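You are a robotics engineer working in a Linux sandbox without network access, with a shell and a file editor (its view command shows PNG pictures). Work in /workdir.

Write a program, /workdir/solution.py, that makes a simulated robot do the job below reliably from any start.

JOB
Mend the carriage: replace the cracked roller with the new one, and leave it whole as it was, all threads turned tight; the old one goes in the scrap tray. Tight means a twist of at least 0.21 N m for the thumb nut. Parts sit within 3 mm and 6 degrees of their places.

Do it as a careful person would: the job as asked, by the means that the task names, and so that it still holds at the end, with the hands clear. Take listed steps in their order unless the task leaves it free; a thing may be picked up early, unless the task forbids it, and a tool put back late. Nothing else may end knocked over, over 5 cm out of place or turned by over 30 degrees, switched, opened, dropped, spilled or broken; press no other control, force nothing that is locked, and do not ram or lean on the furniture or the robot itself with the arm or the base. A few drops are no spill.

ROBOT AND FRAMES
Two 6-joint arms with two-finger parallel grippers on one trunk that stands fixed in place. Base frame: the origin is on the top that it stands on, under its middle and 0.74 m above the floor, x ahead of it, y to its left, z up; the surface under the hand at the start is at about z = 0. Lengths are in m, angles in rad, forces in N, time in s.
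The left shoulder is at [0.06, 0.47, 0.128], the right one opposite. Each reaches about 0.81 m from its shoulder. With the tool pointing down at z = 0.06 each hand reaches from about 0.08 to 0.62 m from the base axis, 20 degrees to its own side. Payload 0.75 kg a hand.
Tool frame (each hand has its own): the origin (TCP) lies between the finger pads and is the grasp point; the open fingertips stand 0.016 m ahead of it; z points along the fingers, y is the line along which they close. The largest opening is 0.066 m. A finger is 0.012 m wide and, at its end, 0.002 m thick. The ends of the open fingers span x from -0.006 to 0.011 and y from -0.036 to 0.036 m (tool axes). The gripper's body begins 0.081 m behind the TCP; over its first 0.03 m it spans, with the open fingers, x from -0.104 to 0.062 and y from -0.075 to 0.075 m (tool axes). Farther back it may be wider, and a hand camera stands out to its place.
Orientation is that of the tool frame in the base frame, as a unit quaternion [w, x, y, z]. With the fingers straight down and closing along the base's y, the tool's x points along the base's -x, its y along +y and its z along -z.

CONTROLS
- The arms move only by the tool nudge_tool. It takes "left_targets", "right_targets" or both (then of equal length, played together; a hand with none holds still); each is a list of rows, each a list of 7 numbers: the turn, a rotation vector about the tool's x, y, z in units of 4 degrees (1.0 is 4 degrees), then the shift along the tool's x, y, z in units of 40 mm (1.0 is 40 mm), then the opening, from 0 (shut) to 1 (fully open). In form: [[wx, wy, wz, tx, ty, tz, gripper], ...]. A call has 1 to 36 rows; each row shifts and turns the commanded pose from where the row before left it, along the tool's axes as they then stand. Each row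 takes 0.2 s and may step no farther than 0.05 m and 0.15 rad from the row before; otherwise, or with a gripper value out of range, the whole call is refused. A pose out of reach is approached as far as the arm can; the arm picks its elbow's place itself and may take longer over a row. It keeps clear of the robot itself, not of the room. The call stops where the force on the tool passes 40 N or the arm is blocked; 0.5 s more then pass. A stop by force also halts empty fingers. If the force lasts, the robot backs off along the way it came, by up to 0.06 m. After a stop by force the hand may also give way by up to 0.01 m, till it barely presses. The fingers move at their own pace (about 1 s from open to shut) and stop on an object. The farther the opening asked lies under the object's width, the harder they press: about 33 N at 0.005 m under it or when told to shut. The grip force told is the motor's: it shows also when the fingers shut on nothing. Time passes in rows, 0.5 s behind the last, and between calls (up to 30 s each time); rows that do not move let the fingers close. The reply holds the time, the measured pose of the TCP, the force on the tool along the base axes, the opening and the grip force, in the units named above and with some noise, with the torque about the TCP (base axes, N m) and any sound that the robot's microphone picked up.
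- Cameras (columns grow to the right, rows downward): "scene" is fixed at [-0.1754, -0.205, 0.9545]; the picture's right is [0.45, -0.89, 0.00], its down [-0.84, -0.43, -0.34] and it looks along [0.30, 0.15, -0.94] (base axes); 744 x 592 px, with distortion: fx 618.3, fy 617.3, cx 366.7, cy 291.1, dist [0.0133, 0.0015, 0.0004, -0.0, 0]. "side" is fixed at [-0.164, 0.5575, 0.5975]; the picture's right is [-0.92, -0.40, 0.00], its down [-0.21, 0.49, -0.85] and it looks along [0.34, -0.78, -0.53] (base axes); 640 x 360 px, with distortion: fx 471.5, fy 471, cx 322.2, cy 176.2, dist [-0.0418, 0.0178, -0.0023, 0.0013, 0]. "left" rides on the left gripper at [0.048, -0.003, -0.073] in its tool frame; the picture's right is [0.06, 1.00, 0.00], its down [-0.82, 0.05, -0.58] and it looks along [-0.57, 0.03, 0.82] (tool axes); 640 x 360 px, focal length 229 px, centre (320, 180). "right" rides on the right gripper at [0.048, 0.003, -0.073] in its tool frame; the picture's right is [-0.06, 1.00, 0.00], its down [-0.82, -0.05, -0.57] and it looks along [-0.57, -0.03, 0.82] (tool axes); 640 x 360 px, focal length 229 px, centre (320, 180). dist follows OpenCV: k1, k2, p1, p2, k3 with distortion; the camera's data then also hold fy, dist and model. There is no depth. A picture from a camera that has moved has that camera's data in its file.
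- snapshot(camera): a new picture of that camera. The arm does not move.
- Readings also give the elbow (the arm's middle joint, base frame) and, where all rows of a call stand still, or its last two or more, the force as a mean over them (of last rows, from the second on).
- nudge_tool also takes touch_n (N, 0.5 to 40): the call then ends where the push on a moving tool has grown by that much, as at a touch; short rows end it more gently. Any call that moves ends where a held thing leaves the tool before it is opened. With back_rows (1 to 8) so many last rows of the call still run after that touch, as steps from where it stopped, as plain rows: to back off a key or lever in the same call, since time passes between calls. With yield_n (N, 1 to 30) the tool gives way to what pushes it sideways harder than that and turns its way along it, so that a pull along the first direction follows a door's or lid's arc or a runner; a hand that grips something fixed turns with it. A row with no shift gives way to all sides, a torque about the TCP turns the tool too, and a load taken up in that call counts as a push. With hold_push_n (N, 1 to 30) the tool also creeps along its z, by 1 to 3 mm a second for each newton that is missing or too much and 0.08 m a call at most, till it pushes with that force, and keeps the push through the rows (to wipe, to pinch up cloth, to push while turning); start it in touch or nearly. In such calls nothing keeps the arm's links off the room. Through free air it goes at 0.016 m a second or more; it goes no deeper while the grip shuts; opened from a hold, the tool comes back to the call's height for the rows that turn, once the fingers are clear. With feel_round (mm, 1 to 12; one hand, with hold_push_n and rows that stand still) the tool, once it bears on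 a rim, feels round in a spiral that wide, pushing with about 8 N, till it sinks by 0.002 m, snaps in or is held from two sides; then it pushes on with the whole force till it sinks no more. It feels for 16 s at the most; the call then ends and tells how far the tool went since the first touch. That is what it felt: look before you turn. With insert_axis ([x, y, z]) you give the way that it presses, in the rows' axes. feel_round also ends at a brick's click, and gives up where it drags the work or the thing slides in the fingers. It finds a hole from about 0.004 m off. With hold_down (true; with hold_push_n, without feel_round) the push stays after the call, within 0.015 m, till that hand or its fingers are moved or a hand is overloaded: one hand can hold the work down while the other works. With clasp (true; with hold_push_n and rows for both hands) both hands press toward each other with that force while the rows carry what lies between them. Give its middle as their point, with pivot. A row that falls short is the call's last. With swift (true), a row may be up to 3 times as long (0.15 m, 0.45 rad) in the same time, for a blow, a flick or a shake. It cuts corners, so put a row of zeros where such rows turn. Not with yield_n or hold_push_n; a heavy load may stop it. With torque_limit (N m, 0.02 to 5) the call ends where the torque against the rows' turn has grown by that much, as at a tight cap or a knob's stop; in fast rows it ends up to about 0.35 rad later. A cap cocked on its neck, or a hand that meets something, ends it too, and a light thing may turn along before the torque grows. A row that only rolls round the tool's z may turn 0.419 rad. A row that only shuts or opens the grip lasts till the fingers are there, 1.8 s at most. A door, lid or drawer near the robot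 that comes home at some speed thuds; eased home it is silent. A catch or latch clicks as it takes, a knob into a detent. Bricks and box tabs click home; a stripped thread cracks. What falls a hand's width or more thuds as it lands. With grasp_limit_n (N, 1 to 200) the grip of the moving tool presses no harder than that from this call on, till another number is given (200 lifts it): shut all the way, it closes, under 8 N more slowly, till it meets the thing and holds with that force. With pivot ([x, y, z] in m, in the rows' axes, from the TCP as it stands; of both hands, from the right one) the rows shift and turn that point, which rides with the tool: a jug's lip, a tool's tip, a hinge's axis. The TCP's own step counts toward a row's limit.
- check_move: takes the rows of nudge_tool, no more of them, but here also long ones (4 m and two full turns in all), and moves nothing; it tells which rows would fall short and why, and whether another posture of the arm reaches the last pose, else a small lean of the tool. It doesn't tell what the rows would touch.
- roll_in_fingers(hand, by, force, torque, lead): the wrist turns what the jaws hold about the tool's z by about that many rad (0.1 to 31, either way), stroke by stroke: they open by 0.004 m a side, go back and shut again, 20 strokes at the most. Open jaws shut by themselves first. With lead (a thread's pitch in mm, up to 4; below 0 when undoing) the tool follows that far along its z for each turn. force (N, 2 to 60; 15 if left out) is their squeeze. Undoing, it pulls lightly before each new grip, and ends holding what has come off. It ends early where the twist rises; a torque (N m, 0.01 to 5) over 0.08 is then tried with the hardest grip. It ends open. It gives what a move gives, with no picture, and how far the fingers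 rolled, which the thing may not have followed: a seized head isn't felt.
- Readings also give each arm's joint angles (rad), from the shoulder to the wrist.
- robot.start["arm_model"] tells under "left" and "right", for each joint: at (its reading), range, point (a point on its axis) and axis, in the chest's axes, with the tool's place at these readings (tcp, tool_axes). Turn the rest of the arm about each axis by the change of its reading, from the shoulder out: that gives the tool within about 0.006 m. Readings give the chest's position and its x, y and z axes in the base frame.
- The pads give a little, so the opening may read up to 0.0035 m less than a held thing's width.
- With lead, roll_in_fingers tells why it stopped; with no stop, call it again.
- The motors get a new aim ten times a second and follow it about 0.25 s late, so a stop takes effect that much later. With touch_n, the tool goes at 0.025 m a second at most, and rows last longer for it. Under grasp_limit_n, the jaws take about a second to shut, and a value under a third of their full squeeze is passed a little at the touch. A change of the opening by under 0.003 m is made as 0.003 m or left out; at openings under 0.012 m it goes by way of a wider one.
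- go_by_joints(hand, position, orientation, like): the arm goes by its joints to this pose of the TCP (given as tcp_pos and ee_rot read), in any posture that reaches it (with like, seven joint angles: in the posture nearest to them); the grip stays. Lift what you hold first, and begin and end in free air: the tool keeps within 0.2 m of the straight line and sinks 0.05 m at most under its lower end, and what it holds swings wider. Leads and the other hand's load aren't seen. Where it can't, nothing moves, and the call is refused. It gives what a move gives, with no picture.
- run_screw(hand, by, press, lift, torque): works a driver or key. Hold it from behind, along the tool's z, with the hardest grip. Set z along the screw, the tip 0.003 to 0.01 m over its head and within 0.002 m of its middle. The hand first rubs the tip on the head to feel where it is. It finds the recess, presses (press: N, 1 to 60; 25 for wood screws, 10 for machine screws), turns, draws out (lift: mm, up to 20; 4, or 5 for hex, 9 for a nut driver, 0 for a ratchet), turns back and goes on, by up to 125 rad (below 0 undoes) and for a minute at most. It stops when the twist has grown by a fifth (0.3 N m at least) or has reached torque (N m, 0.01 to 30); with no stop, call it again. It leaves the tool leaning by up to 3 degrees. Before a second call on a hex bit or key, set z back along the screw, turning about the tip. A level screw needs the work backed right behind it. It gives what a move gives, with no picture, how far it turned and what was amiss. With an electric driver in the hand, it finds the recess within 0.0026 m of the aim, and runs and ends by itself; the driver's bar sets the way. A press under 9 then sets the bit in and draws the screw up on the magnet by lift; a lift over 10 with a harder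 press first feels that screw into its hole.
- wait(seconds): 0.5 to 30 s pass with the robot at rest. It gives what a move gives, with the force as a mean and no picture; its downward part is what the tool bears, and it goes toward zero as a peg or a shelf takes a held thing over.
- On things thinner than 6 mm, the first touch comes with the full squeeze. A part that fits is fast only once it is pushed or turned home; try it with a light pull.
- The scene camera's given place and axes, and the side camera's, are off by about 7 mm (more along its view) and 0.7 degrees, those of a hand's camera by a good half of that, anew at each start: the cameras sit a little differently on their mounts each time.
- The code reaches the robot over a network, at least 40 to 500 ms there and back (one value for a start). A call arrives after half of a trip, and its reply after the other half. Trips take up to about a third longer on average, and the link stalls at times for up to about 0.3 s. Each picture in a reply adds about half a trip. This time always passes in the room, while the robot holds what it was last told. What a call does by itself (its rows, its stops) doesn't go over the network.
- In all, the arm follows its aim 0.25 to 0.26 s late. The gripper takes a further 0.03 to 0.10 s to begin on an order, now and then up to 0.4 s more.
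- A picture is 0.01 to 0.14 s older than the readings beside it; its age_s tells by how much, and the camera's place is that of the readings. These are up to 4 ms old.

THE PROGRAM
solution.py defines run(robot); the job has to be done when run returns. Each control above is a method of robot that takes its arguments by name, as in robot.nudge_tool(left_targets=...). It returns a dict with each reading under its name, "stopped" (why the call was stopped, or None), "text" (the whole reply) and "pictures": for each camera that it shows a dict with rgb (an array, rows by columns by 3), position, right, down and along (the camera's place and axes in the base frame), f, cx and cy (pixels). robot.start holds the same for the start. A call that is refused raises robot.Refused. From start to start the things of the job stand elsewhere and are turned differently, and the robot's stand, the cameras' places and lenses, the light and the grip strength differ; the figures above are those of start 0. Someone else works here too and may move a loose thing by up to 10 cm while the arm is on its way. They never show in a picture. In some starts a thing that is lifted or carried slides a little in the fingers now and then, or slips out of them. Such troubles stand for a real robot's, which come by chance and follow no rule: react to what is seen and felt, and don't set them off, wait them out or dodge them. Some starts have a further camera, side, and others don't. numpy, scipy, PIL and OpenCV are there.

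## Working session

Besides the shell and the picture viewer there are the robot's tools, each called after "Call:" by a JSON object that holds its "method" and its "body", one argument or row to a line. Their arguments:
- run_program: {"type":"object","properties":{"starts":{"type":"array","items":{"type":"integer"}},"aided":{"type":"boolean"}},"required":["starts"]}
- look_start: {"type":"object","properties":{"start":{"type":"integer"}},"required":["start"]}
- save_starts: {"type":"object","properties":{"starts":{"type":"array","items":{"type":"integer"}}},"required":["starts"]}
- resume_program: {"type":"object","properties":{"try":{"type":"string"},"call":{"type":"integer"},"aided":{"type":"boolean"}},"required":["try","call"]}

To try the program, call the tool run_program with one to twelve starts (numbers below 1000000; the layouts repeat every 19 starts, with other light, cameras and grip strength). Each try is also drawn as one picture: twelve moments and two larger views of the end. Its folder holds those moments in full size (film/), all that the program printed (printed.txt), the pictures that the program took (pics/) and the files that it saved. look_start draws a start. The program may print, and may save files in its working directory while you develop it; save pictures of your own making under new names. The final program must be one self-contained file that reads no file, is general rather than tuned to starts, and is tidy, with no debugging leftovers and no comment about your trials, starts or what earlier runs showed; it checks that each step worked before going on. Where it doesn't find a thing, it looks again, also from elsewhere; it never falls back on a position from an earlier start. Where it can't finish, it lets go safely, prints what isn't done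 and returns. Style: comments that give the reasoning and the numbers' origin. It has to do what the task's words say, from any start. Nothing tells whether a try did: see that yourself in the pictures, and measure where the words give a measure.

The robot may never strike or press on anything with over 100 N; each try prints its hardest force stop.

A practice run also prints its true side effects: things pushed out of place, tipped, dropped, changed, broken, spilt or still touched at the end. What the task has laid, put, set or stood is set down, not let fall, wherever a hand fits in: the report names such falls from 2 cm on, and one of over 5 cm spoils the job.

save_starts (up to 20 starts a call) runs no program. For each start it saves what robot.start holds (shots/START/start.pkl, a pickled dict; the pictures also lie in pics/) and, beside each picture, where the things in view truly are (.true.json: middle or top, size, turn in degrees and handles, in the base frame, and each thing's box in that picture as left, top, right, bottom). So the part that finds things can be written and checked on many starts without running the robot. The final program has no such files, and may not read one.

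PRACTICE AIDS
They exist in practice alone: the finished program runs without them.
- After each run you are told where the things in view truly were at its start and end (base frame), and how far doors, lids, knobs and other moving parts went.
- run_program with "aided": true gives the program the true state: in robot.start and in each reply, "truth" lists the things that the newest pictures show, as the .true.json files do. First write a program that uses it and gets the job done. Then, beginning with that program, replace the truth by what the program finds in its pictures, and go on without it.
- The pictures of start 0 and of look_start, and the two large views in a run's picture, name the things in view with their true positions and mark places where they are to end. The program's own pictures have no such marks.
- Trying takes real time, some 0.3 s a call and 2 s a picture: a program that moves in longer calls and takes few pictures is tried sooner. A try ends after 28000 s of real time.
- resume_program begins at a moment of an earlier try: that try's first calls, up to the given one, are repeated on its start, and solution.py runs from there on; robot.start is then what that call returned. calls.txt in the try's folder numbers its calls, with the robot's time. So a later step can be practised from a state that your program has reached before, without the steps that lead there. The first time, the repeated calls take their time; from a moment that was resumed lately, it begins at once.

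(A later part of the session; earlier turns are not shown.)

```bash
cd /workdir && ls && wc -l src/*.py dev/*.py && cat dev/build.sh && cat src/00*.py src/10*.py src/20*.py
```

```text
__pycache__
dev
mont.py
pics
runs
shots
solution.py
src
src_old1
start0
view
    86 src/10_geometry.py
   103 src/20_picture.py
   339 src/30_shapes.py
    47 src/35_plan.py
   252 src/40_arm.py
   298 src/50_bench.py
   317 src/60_hands.py
   273 src/70_job.py
    26 dev/ba1.py
    17 dev/collect.py
   125 dev/devtools.py
    40 dev/exp1.py
    34 dev/exp2.py
    19 dev/exp3.py
    54 dev/fake.py
     0 dev/fake_extra.py
    86 dev/fing1.py
    16 dev/fric1.py
    12 dev/fric2.py
    15 dev/fric3.py
    21 dev/hand1.py
    13 dev/init0.py
   102 dev/jig1.py
    35 dev/kin1.py
    16 dev/mont.py
    22 dev/plan1.py
    10 dev/plan2.py
    12 dev/rep.py
    41 dev/shape1.py
    36 dev/shape2.py
    16 dev/t1.py
    16 dev/t2.py
    15 dev/vis0.py
    60 dev/vis1.py
  2574 total
#!/bin/bash
# usage: build.sh [tail files...]  -> solution.py
cd /workdir; cat $(ls src/[0-8]*.py) "$@" > solution.py; python3 -m py_compile solution.py
import cv2
import numpy as np
from scipy.linalg import block_diag
from scipy.ndimage import gaussian_filter1d, uniform_filter1d
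from scipy.spatial.transform import Rotation

MM = 0.001
DEG = np.pi / 180


# ---------------------------------------------------------------- rigid poses (4 x 4 matrices)

def pose(rotation=np.eye(3), position=(0, 0, 0)):
    matrix = np.eye(4)
    matrix[:3, :3] = rotation
    matrix[:3, 3] = position
    return matrix


def inverse(matrix):
    return pose(matrix[:3, :3].T, -matrix[:3, :3].T @ matrix[:3, 3])


def apply(matrix, points):
    return np.asarray(points) @ matrix[:3, :3].T + matrix[:3, 3]


def twist(vector):
    """The pose for a rotation vector followed by a shift."""
    return pose(Rotation.from_rotvec(vector[:3]).as_matrix(), vector[3:6])


def untwist(matrix):
    return np.r_[Rotation.from_matrix(matrix[:3, :3]).as_rotvec(), matrix[:3, 3]]


def upright(x=0.0, y=0.0, z=0.0, yaw=0.0):
    return twist([0, 0, yaw, x, y, z])


def raised(matrix, height):
    return upright(z=height) @ matrix


def backed(tool, distance):
    return tool @ upright(z=-distance)


def pointing_down(x, y, z, yaw):
    """A tool pose with the fingers straight down; at yaw 0 they close along y."""
    return upright(x, y, z, yaw) @ np.diag([-1.0, 1, -1, 1])


def yaw_of(matrix):
    """The turn about the vertical, of an upright part or of a tool that points down."""
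    return np.arctan2(-matrix[0, 1], matrix[1, 1])


def tilt_of(matrix):
    """The angle of a part's axis from straight up."""
    return np.arccos(np.clip(matrix[2, 2], -1, 1))


def lean_of(tool):
    """A tool's turn from straight down about the line along which its fingers close."""
    return np.arctan2(tool[2, 0], -tool[2, 2])


def wrapped(angle, period=2 * np.pi):
    return (angle + period / 2) % period - period / 2


def nearest_rotation(matrix):
    left, _, right = np.linalg.svd(matrix)
    return left @ right


def derivative(function, at, step=1e-5):
    value = function(at)
    return np.column_stack([(function(at + step * unit) - value) / step for unit in np.eye(len(at))])


def grid(*axes):
    return np.stack(np.meshgrid(*axes, indexing="ij"), -1).reshape(-1, len(axes))


# ---------------------------------------------------------------- pictures

class Picture:
    """One picture, with its colours taken relative to the green top.

    Logarithms of colour ratios don't change with shade, and subtracting the top's own ratios
    removes the camera's colour cast. `red` is log(R/G), `blue` is log(B/G), `light` is log(G).
    """

    def __init__(self, data):
        self.rgb = np.asarray(data["rgb"], np.float32)
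        self.focal = np.array([data["f"], data.get("fy", data["f"])])
        self.centre = np.array([data["cx"], data["cy"]]) - 0.5
        self.distortion = data.get("dist")
        axes = np.column_stack([data["right"], data["down"], data["along"]])
        self.given_pose = pose(nearest_rotation(axes), data["position"])

        self.logs = logs = np.log(cv2.GaussianBlur(self.rgb, (0, 0), 0.8) + 5)
        red, blue, light = logs[..., 0] - logs[..., 1], logs[..., 2] - logs[..., 1], logs[..., 1]
        greenish = (red < -0.05) & (red + blue < -0.15) & (light > np.percentile(light, 90) - 0.9)
        if not greenish.any():
            greenish = light > 0
        self.red, self.blue, self.light = (c - np.median(c[greenish]) for c in (red, blue, light))
        self.hidden = np.zeros_like(self.light)  # where the fingers are in the way
        self.camera = None                       # the camera's true pose in the jig's frame
        self._maps = {}

    def shows(self, stuff):
        """A map from 0 to 1 of how much each pixel looks like that stuff."""
        if stuff not in self._maps:
            self._maps[stuff] = COLOURS[stuff](self).astype(np.float32)
        return self._maps[stuff]

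    def side(self, stuff):
        """A map that is high on that stuff and low on the top and the jig, which lie round it."""
        return (1.6 * self.shows(stuff) - 0.9 * (self.shows("top") + self.shows("jig"))) * (1 - self.hidden)

    def pixels(self, points):
        """Where points, given in the camera's frame, show."""
        xy = points[..., :2] / np.maximum(points[..., 2:], 1e-3)
        if self.distortion is not None:
            k1, k2, p1, p2, k3 = self.distortion
            x, y = xy[..., :1], xy[..., 1:]
            r2 = np.minimum(x * x + y * y, 1.0)
            xy = xy * (1 + r2 * (k1 + r2 * (k2 + r2 * k3))) + np.concatenate(
                [2 * p1 * x * y + p2 * (r2 + 2 * x * x), 2 * p2 * x * y + p1 * (r2 + 2 * y * y)], -1)
        return xy * self.focal + self.centre

    def covers(self, pixels, margin=4):
        size = np.array(self.rgb.shape[1::-1])
        return ((pixels > margin) & (pixels < size - 1 - margin)).all(-1)


def ramp(values, low, high):
    return np.clip((values - low) / (high - low), 0, 1)


# Measured (red, blue) relative to the top: jig (0.12, 0.31), brass (0.43, -0.6), roller
# (0.67, -0.3), cracked roller (0.37, 0.0), bare metal and paper (0.23, 0.11), rubber and the
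# fingers (0.2, 0.2) at a third of the top's brightness, tray (0.9, 0.15). Glare draws each of
# them toward the paper's, so brass and orange are told apart by their direction from there.
COLOURS = {
    "top": lambda p: np.exp(-(p.red ** 2 + p.blue ** 2) / (2 * 0.09 ** 2)),
    "jig": lambda p: ramp(p.blue, 0.12, 0.24) * ramp(p.blue - p.red, 0.02, 0.12),
    "brass": lambda p: ramp(-p.blue, 0.0, 0.15) * ramp(p.red, 0.05, 0.15) * ramp(p.blue + 1.7 * p.red, 0.5, 0.4),
    "orange": lambda p: (ramp(p.red, 0.38, 0.5) * ramp(p.blue + 0.2 * p.red, 0.14, 0.06)
                         * ramp(p.blue + 2 * p.red, 0.57, 0.7)),
    "brown": lambda p: ramp(p.red, 0.24, 0.32) * ramp(p.red, 0.55, 0.45) * ramp(abs(p.blue), 0.2, 0.12),
    "tray": lambda p: ramp(p.red, 0.45, 0.6) * ramp(p.blue, -0.05, 0.05),
    "pale": lambda p: (np.exp(-((p.red - 0.23) ** 2 + (p.blue - 0.12) ** 2) / (2 * 0.1 ** 2))
                       * ramp(p.light, -0.9, -0.5)),
    "dark": lambda p: ramp(p.light, -0.45, -0.8) * (1 - p.shows("top")),
}


def sample(image, pixels):
    flat = pixels.astype(np.float32).reshape(len(pixels), -1, 2)
    values = cv2.remap(image, flat[..., 0], flat[..., 1], cv2.INTER_LINEAR,
                       borderMode=cv2.BORDER_REPLICATE)
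    return values.reshape(pixels.shape[:-1] + image.shape[2:])


def find_edges(picture, pixels, normals, reach, side=None):
    """Looks along each normal for an edge; returns its offset in pixels and whether there is one.

    `side` is a map that is +1 behind the edge and -1 before it. It picks the edge, though only
    within 3 pixels, as strong colours bleed; the steepest change next to that gives its place.
    """
    steps = np.arange(-reach - 4, reach + 4.01, 0.5)
    probes = pixels[:, None] + normals[:, None] * steps[:, None]
    slope = np.linalg.norm(gaussian_filter1d(sample(picture.rgb, probes), 1.6, axis=1, order=1), axis=2)
    weight = (abs(steps) <= reach) * 1.0
    if side is not None:
        smooth = uniform_filter1d(sample(side, probes), 5, axis=1)
        drop = np.pad(smooth[:, :-10] - smooth[:, 10:], ((0, 0), (5, 5))) * weight
        away = steps - steps[drop.argmax(1)][:, None]
        weight = np.maximum(1 - (away / 3.6) ** 2, 0) * (drop.max(1) > 0.7)[:, None]
    peaks = (slope >= np.roll(slope, 1, 1)) & (slope >= np.roll(slope, -1, 1)) & (slope > 1.2)
    strength = (slope * weight * peaks)[:, 1:-1]
    best = strength.argmax(1) + 1
    before, peak, after = (slope[np.arange(len(best)), best + k] for k in (-1, 0, 1))
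    offset = steps[best] + 0.25 * (before - after) / np.minimum(before - 2 * peak + after, -1e-6)
    return offset, strength.max(1) > 0cat: 'src/00*.py': No such file or directory
```

```bash
cd /workdir && cat src/30*.py src/35*.py
```

```text
# ---------------------------------------------------------------- shapes and their edges
# An edge is an array of rows (x, y, z, dx, dy, dz): points with the direction in which the edge
# runs there, anticlockwise round its shape as the camera sees it.

def segment(start, end, count, span=(0.05, 0.95)):
    start, end = np.asarray(start, float), np.asarray(end, float)
    direction = (end - start) / np.linalg.norm(end - start)
    return np.c_[start + (end - start) * np.linspace(*span, count)[:, None], np.tile(direction, (count, 1))]


def circle(radius, z, count=48):
    turn = np.arange(count) * 2 * np.pi / count
    cos, sin = np.cos(turn), np.sin(turn)
    return np.c_[radius * cos, radius * sin, np.full(count, z), -sin, cos, 0 * turn]


def prism_outline(corners, foot, top, eye, spacing=4 * MM):
    """The outline of a low prism: the foot of the sides that face the eye, the top of the rest."""
    sides = []
    for start, end in zip(np.asarray(corners, float), np.roll(corners, -1, axis=0)):
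        run = end - start
        z = foot if (eye[:2] - start) @ (run[1], -run[0]) > 0 else top
        sides.append(segment((*start, z), (*end, z), int(np.linalg.norm(run) / spacing) + 2))
    return np.vstack(sides)


def rectangle(half_x, half_y):
    return [(-half_x, -half_y), (half_x, -half_y), (half_x, half_y), (-half_x, half_y)]


def moved(matrix, edge):
    return np.c_[apply(matrix, edge[:, :3]), edge[:, 3:] @ matrix[:3, :3].T]


class Solid:
    """A cylinder (size = radius) or a box (size = two half widths) on its frame's z axis."""

    def __init__(self, size, foot, top):
        self.size, self.foot, self.top = size, foot, top

    def beside(self, points):
        """How far points lie outside its footprint; below zero within."""
        if np.isscalar(self.size):
            return np.hypot(points[..., 0], points[..., 1]) - self.size
        past = abs(points[..., :2]) - self.size
        return np.linalg.norm(np.maximum(past, 0), axis=-1) + np.minimum(past.max(-1), 0)

    def rim(self, z):
        if np.isscalar(self.size):
            return circle(self.size, z, 16)[:, :3]
        corners = np.c_[rectangle(*self.size), np.full(4, z)]
        return np.vstack([corners, prism_outline(corners[:, :2], z, z, np.zeros(3), 15 * MM)[:, :3]])

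    def outline(self, eye):
        """A cylinder's outline, and the near arc of the face that shows."""
        rims = circle(self.size, self.foot), circle(self.size, self.top)
        facing = (rims[0][:, :2] @ eye[:2] / self.size - self.size) / np.linalg.norm(eye)
        shown = eye[2] < self.foot, eye[2] > self.top
        outline = [rim[(facing > 0) != face] for rim, face in zip(rims, shown)]
        count = int((self.top - self.foot) * facing.max() / (2.5 * MM))
        outline += [segment(rims[0][k, :3], rims[1][k, :3], count, (0.2, 0.8))
                    for k in np.flatnonzero((facing > 0) != np.roll(facing > 0, 1))]
        outline = np.vstack(outline)
        outward, to_eye = outline[:, :3] - (0, 0, (self.foot + self.top) / 2), eye - outline[:, :3]
        outline[:, 3:] *= np.sign((np.cross(outward, outline[:, 3:]) * to_eye).sum(1))[:, None]
        return outline, np.vstack([rim[(facing > 0.15) & face] for rim, face in zip(rims, shown)])

    def hides(self, points, eye, margin):
        ray = eye - points
        ray = np.where(abs(ray) < 1e-9, 1e-9, ray)
        ends = [np.array([self.foot - points[:, 2], self.top - points[:, 2]]) / ray[:, 2]]
        if np.isscalar(self.size):
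            a, b = (ray[:, :2] ** 2).sum(1), (points[:, :2] * ray[:, :2]).sum(1)
            c = (points[:, :2] ** 2).sum(1) - (self.size + margin) ** 2
            root = np.sqrt(np.maximum(b * b - a * c, 0))
            ends.append(np.array([-b - root, -b + root]) / a)
        else:
            for axis, half in enumerate(np.add(self.size, margin)):
                ends.append(np.array([-half - points[:, axis], half - points[:, axis]]) / ray[:, axis])
        ends = np.sort(ends, axis=1)
        return np.maximum(ends[:, 0].max(0), 0.005) < np.minimum(ends[:, 1].min(0), 1)


class Shape:
    """Solids of one colour, with the frame in the middle of their foot.

    Seen from above, the colour fills at least `share` of a band as wide as `band` inside the
    outline. `round` says that a turn about its z axis makes no difference.
    """

    def __init__(self, solids, colour=None, share=0.6, band=0.0):
        self.solids, self.colour, self.share, self.band = solids, colour, share, band
        self.round = all(np.isscalar(solid.size) for solid in solids)
        self.height = max(solid.top for solid in solids)
        self.extent = max(np.linalg.norm(solid.size) for solid in solids)
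        self.middle = np.array([0, 0, self.height / 2])
        self.corners = np.vstack([solid.rim(z) for solid in solids for z in (solid.foot, solid.top)])

    def beside(self, points):
        return np.min([solid.beside(points) for solid in self.solids], axis=0)

    def bands(self, points):
        """Which points lie just within its outline, and which just around it.

        Seen aslant, a thing reaches past its outline by up to half its height.
        """
        outside = self.beside(points)
        past = outside - self.height / 2
        return (outside < 0) & (outside > -self.band), (past > 2 * MM) & (past < 8 * MM)

    def clearance(self, points):
        return np.min([np.maximum(solid.beside(points), np.maximum(points[..., 2] - solid.top, solid.foot - points[..., 2]))
                       for solid in self.solids], axis=0)

    def hides(self, points, eye, margin):
        return np.any([solid.hides(points, eye, margin) for solid in self.solids], axis=0)

    def lowest(self, place):
        return apply(place, self.corners)[:, 2].min()

    def upside_down(self, place):
        return place @ twist([np.pi, 0, 0, 0, 0, self.height])


class Ring(Shape):
    """A roller, buffer or nut.

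    Its side shows between the heights `rims`. `circles` are the radii of further sharp edges on
    its faces. Only the nut has a `boss`, on which it stands, and so a right way up.
    """

    def __init__(self, radius, height, rims, circles, colour, band, boss=None, chamfered=False):
        super().__init__([Solid(radius, rims[0] if boss else 0, height)] + [Solid(boss, 0, rims[0])] * bool(boss),
                         colour, band=band)
        self.radius, self.side, self.circles = radius, Solid(radius, *rims), circles
        self.boss, self.chamfered = self.solids[1] if boss else None, chamfered

    def edges(self, eye):
        """Its outline against what lies behind it, and the edges within that."""
        outline, near_arc = self.side.outline(eye)
        inner = [near_arc[:0 if self.chamfered else None]]
        if abs(eye[2] - self.middle[2]) > 0.3 * np.linalg.norm(eye):
            inner += [circle(radius, self.height * (eye[2] > 0), 12 + int(radius / MM)) for radius in self.circles]
        if self.boss:
            outline = outline[~self.boss.hides(outline[:, :3], eye, 0)]
            boss = np.vstack(self.boss.outline(eye))
            inner.append(boss[(boss[:, 2] < self.boss.top) & ~self.side.hides(boss[:, :3], eye, 0)])
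        return outline, np.vstack(inner)

    def attitudes(self):
        """Rotations that point its axis every way, about 18 degrees apart (a spiral on the sphere)."""
        index = np.arange(120 if self.boss else 64)
        return Rotation.from_euler("ZY", np.c_[index * 2.4, np.arccos(1 - index / 60)]).as_matrix()


class Deck(Shape):
    """The plate with the cup in its middle and a hole for each stud."""

    radius, plate, half, boss = 29 * MM, 7.25 * MM, (23.9 * MM, 86.9 * MM), None

    def __init__(self):
        super().__init__([Solid(self.half, 0, self.plate), Solid(self.radius, 0, 16 * MM)], "pale", band=15 * MM)

    def edges(self, eye):
        """It mirrors its surroundings, so only the top face, its holes and the cup's floor show well."""
        outline = prism_outline(rectangle(*self.half), self.plate, self.plate, eye)
        holes = [moved(upright(y=y), circle(3.9 * MM, self.plate, 12)) for y in (-STUD_Y, STUD_Y)]
        return (outline[~self.solids[1].hides(outline[:, :3], eye, 2 * MM)],
                np.vstack([circle(23.9 * MM, 10.9 * MM), *holes]))

    def attitudes(self):
        """Every turn, and as far aslant as it can lean on the carriage."""
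        return Rotation.from_euler("ZXY", grid(np.arange(-90, 90, 6), np.arange(-24, 25, 12), [-20, 0, 20]),
                                   degrees=True).as_matrix()


class Tray(Shape):
    floor, wall = 4 * MM, 2 * MM

    def __init__(self):
        super().__init__([Solid((50 * MM, 65 * MM), 0, 26 * MM)], "tray", 0.8, 20 * MM)

    def clearance(self, points):
        return np.maximum(abs(self.beside(points) + self.wall) - self.wall, points[..., 2] - self.height)


class Leaflet(Shape):
    """The leaflet stands like a tent. Its frame lies in the middle of its front foot."""

    half_width, ridge_x, ridge_z = 0.21, 0.097, 0.265

    def __init__(self):
        super().__init__([Solid((MM, self.half_width), 0, 0)], "pale", 0.7, 20 * MM)

    def beside(self, points):
        """It covers all that lies behind it, too."""
        return Solid((1, self.half_width), 0, 0).beside(points[..., :2] - (1, 0))

    def bands(self, points):
        return [band & (points[..., 0] < self.band) for band in super().bands(points)]

    def clearance(self, points):
        slope = np.arctan2(self.ridge_z, self.ridge_x)
        off_face = abs(points[..., 0] - self.ridge_x) * np.sin(slope) + (points[..., 2] - self.ridge_z) * np.cos(slope)
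        return np.max([off_face, abs(points[..., 1]) - self.half_width, points[..., 2] - self.ridge_z], axis=0)


# Sizes and places in the jig's frame (origin on the top under the carriage's middle, y along
# the carriage), measured by fitting these very edges to many close pictures at once.
NUT = Ring(14 * MM, 16 * MM, (3.9 * MM, 15.7 * MM), [3.3 * MM], "brass", 10 * MM, boss=8 * MM)
BUFFER = Ring(18.9 * MM, 14 * MM, (-0.6 * MM, 13.6 * MM), [3.6 * MM], "dark", 14 * MM)
ROLLER, OLD_ROLLER = (Ring(15 * MM, 16 * MM, (0.3 * MM, 15.2 * MM), [4.3 * MM, 9.7 * MM], colour, 5 * MM, chamfered=True)
                      for colour in ("orange", "brown"))
DECK, TRAY, LEAFLET = Deck(), Tray(), Leaflet()
CUP_FLOOR = Ring(23.9 * MM, 0, (0, 0), [], "dark", 0)
MAST = Shape([Solid(47 * MM, 0, 45 * MM), Solid(36 * MM, 0, 85 * MM), Solid(18 * MM, 0, 1.0)], "dark")
JIG_HALF, JIG_TOP, TAB_HALF, TAB_END = (50.2 * MM, 100.2 * MM), 5.5 * MM, 12.2 * MM, 122.2 * MM
JIG = Shape([Solid(JIG_HALF, 0, JIG_TOP), Solid((TAB_HALF, TAB_END), 0, JIG_TOP)], "jig", band=12 * MM)
CHASSIS_HALF, CHASSIS_BEVEL = (32.4 * MM, 82.7 * MM), 17.2 * MM
POCKET = Solid((40 * MM, 90 * MM), 7 * MM, 16 * MM)
STUD_Y, STUD_TOP, PIN_TOP = 70 * MM, 64 * MM, 35 * MM
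PINS = [(x * MM, y * MM) for x in (-24, 24) for y in (-40, 40)]
ROLLER_SEAT, DECK_SEAT, BUFFER_SEAT, NUT_SEAT = 18 * MM, 36 * MM, 43 * MM, 57 * MM
CHASSIS = Shape([Solid(POCKET.size, 0, ROLLER_SEAT)])
STUD = Shape([Solid(3 * MM, 0, STUD_TOP), Solid(7 * MM, 0, DECK_SEAT)])
PIN = Shape([Solid(4 * MM, 0, PIN_TOP)])


def jig_outline(eye):
    (x, y), t, end = JIG_HALF, TAB_HALF, TAB_END
    half = [(x, -y), (x, y), (t, y), (t, end), (-t, end), (-t, y)]
    outline = prism_outline(half + [(-a, -b) for a, b in half], 0, JIG_TOP, eye)
    outline[(abs(outline[:, 1]) > y + 1e-4) & (outline[:, 2] > 0), 2] = 3.6 * MM  # the tabs are thinner
    return outline[~POCKET.hides(outline[:, :3], eye, 0)]


# Corners of one finger in the tool's frame, with y counted from its pad: its shoulder, the two
# corners of its tip, its heel, and the rim of its window. Measured like the parts.
FINGER = {name: np.array(corner) * MM for name, corner in {
    "shoulder": (16.46, 21.12, -27.65), "tip": (7.95, 0.58, 16.53), "far tip": (-2.02, 0.18, 15.49),
    "heel": (-25.1, 6.59, -47.93), "w1": (6.74, 6.1, -32.02), "w2": (9.13, 7.03, -43.62),
    "w3": (23.04, 7.99, -58.29), "w4": (23.14, 7.66, -56.43), "w5": (13.96, 8.04, -56.37)}.items()}
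FINGER_EDGES = [("shoulder", "tip", 24, (0.04, 0.96)), ("tip", "far tip", 6, (0.15, 0.85)),
                ("far tip", "heel", 24, (0.04, 0.96)), ("w1", "w2", 8, (0.15, 0.85)),
                ("w2", "w3", 8, (0.1, 0.6)), ("w4", "w5", 8, (0.35, 0.85))]
TIP_AHEAD, WIDE_OPEN = 16 * MM, 66 * MM


def hand_points(opening):
    """Points on the outside of the fingers, their carriers, the gripper's body and the wrist."""
    finger = np.vstack([segment(FINGER[a], FINGER[b], 5, (0, 1))[:, :3]
                        for a, b in (("tip", "shoulder"), ("far tip", "heel"))]
                       + [np.array([(20, 42, -30), (-20, 42, -30)]) * MM]) + (0, opening / 2, 0)
    body = prism_outline(np.add(rectangle(83 * MM, 75 * MM), (-21 * MM, 0)), -81 * MM, -81 * MM, np.zeros(3), 0.015)
    wrist = [circle(45 * MM, z, 12)[:, :3] for z in (-0.14, -0.2)]
    return np.vstack([finger, finger * (1, -1, 1), body[:, :3], *wrist])


def finger_edges(opening):
    one = np.vstack([segment(FINGER[a], FINGER[b], count, span) for a, b, count, span in FINGER_EDGES])
    one[:, 1] += opening / 2
    return np.vstack([one, one * (1, -1, 1, -1, 1, -1)])


def finger_shadow(picture, tool_to_camera, opening):
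    """The part of a hand camera's picture that the fingers may cover."""
    corners = np.array([FINGER["heel"], FINGER["far tip"], FINGER["tip"], FINGER["tip"] + (0, 2 * MM, 0),
                        FINGER["shoulder"], (0.018, 0.08, -0.027), (-0.03, 0.08, -0.06), (-0.03, 0.006, -0.06)])
    mask = np.zeros(picture.rgb.shape[:2], np.uint8)
    for sign in (1, -1):
        points = (corners + (0, opening / 2, 0)) * (1, sign, 1)
        cv2.fillPoly(mask, [np.round(picture.pixels(apply(tool_to_camera, points))).astype(np.int32)], 1)
    return cv2.dilate(mask, np.ones((7, 7), np.uint8)).astype(np.float32)


# ---------------------------------------------------------------- fitting edges to a picture

def project_edge(picture, to_camera, edge):
    """The pixels of an edge's points, and the normals there that point out of the shape."""
    pixels = picture.pixels(apply(to_camera, edge[:, :3]))
    along = picture.pixels(apply(to_camera, edge[:, :3] + 1e-4 * edge[:, 3:])) - pixels
    along /= np.linalg.norm(along, axis=-1, keepdims=True) + 1e-12
    return pixels, np.c_[-along[:, 1], along[:, 0]]


class Fit:
    """Finds the unknowns `state` that lay a model's edges on those of a picture.

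    frames(state) gives the poses of the model's bodies in the camera's frame; edges(state, reach)
    gives the edges in view as (body's index, edge, side map or None). `spread` is the covariance
    of the unknowns beforehand. Edges are sought within ever smaller reaches, and those that lie
    far off count little, so a partly hidden or shiny outline does no harm.
    """

    EDGE_NOISE = 0.7  # pixels; the scatter is 0.25, but neighbouring points err alike

    def __init__(self, picture, frames, edges, spread, reaches, start=None):
        prior = np.linalg.inv(spread)
        self.state = np.zeros(len(spread)) if start is None else np.array(start, float)
        self.spread = spread
        for reach in reaches:
            self.count, self.share = 0, 0.0
            matches, expected, poses = [np.zeros((0, 8))], 0, frames(self.state)
            for body, edge, side in edges(self.state, reach):
                pixels, normals = project_edge(picture, poses[body], edge)
                shown = picture.covers(pixels)
                if shown.any():
                    edge, pixels, normals = edge[shown], pixels[shown], normals[shown]
                    offset, found = find_edges(picture, pixels, normals, reach, side)
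                    matches.append(np.c_[np.full(len(edge), body), edge[:, :3],
                                         pixels + normals * offset[:, None], normals][found])
                    expected += len(edge)
            bodies, points, self.seen, normals = np.split(np.vstack(matches), [1, 4, 6], axis=1)
            if len(points) < 6:
                return

            def misfit(state):
                own = np.array(frames(state))[bodies[:, 0].astype(int)]
                local = np.einsum("nij,nj->ni", own[:, :3, :3], points) + own[:, :3, 3]
                return ((picture.pixels(local) - self.seen) * normals).sum(1)

            slope = derivative(misfit, self.state)
            for scale in np.geomspace(reach / 2, reach / 5, 5):
                error = misfit(self.state)
                weighted = slope.T / (1 + (error / scale) ** 2) / self.EDGE_NOISE ** 2
                self.spread = np.linalg.inv(weighted @ slope + prior)
                self.state = self.state - self.spread @ (weighted @ error + prior @ self.state)
            self.close = abs(misfit(self.state)) < 0.8
            self.count, self.share = self.close.sum(), self.close.sum() / expected


def best_start(picture, to_camera, edge, side, candidates, width):
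    """Of many states, the one whose edge has most of `side` within and least of it without."""
    pixels, normals = project_edge(picture, to_camera(candidates[len(candidates) // 2]), edge)
    pixels = np.array([picture.pixels(apply(to_camera(state), edge[:, :3])) for state in candidates])
    drop = sample(side, pixels - width * normals) - sample(side, pixels + width * normals)
    return candidates[(drop * picture.covers(pixels)).sum(1).argmax()]


# ---------------------------------------------------------------- finding things from afar

class Plan:
    """A picture redrawn as seen from straight above: a square of a level plane round `centre`."""

    def __init__(self, picture, centre, half, z, cell=2 * MM):
        steps = np.arange(-half, half + cell / 2, cell)
        self.picture, self.cell = picture, cell
        self.points = grid(centre[0] + steps, centre[1] + steps, [z]).reshape(len(steps), -1, 3)
        local = apply(inverse(picture.camera), self.points)
        self.pixels = picture.pixels(local)
        # Far off the axis the distortion's formula folds back into the picture.
        ahead = np.linalg.norm(local[..., :2], axis=-1) < 1.7 * local[..., 2]
        self.seen = ahead & picture.covers(self.pixels) & (sample(picture.hidden, self.pixels) < 0.1)

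    def leave_out(self, shape, place, margin):
        """Counts as unseen what lies behind that shape."""
        points, eye = (apply(inverse(place), at) for at in (self.points.reshape(-1, 3), self.picture.camera[:3, 3]))
        self.seen &= ~shape.hides(points, eye, margin).reshape(self.seen.shape)

    def shows(self, stuff):
        return sample(self.picture.shows(stuff), self.pixels) * self.seen

    def mean(self, values, mask):
        """The mean under a mask round each cell; it fades where over 40 % of the mask is unseen."""
        kernel = (mask / mask.sum()).astype(np.float32)
        total, seen = (cv2.filter2D(image.astype(np.float32), -1, kernel, borderType=cv2.BORDER_CONSTANT)
                       for image in (values, self.seen))
        return total / np.maximum(seen, 0.6)

    def find(self, shape, allowed=True, yaws=None, on_top=True):
        """The best place for a shape, with a score from 0 to 1: its colour within, the top around."""
        colour, top = self.shows(shape.colour), self.shows("top")
        count = int((shape.extent + 25 * MM) / self.cell)
        steps = np.arange(-count, count + 1) * self.cell
        offsets = grid(steps, steps, [0]).reshape(len(steps), -1, 3)
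        if yaws is None:
            yaws = [0] if shape.round else np.arange(-90, 90, 4) * DEG
        best, place = 0.0, None
        for yaw in yaws:
            within, around = shape.bands(apply(upright(yaw=-yaw), offsets))
            contrast = self.mean(colour, within) - self.mean(colour, around)
            setting = self.mean(top, around) if on_top else 0.7 + 0.3 * self.mean(top, around)
            score = np.maximum(contrast, 0) * setting * (1 - self.mean(top, within)) * allowed
            if score.max() > best:
                best, place = score.max(), upright(*self.points.reshape(-1, 3)[score.argmax(), :2], 0, yaw)
        return place, best / shape.share
```

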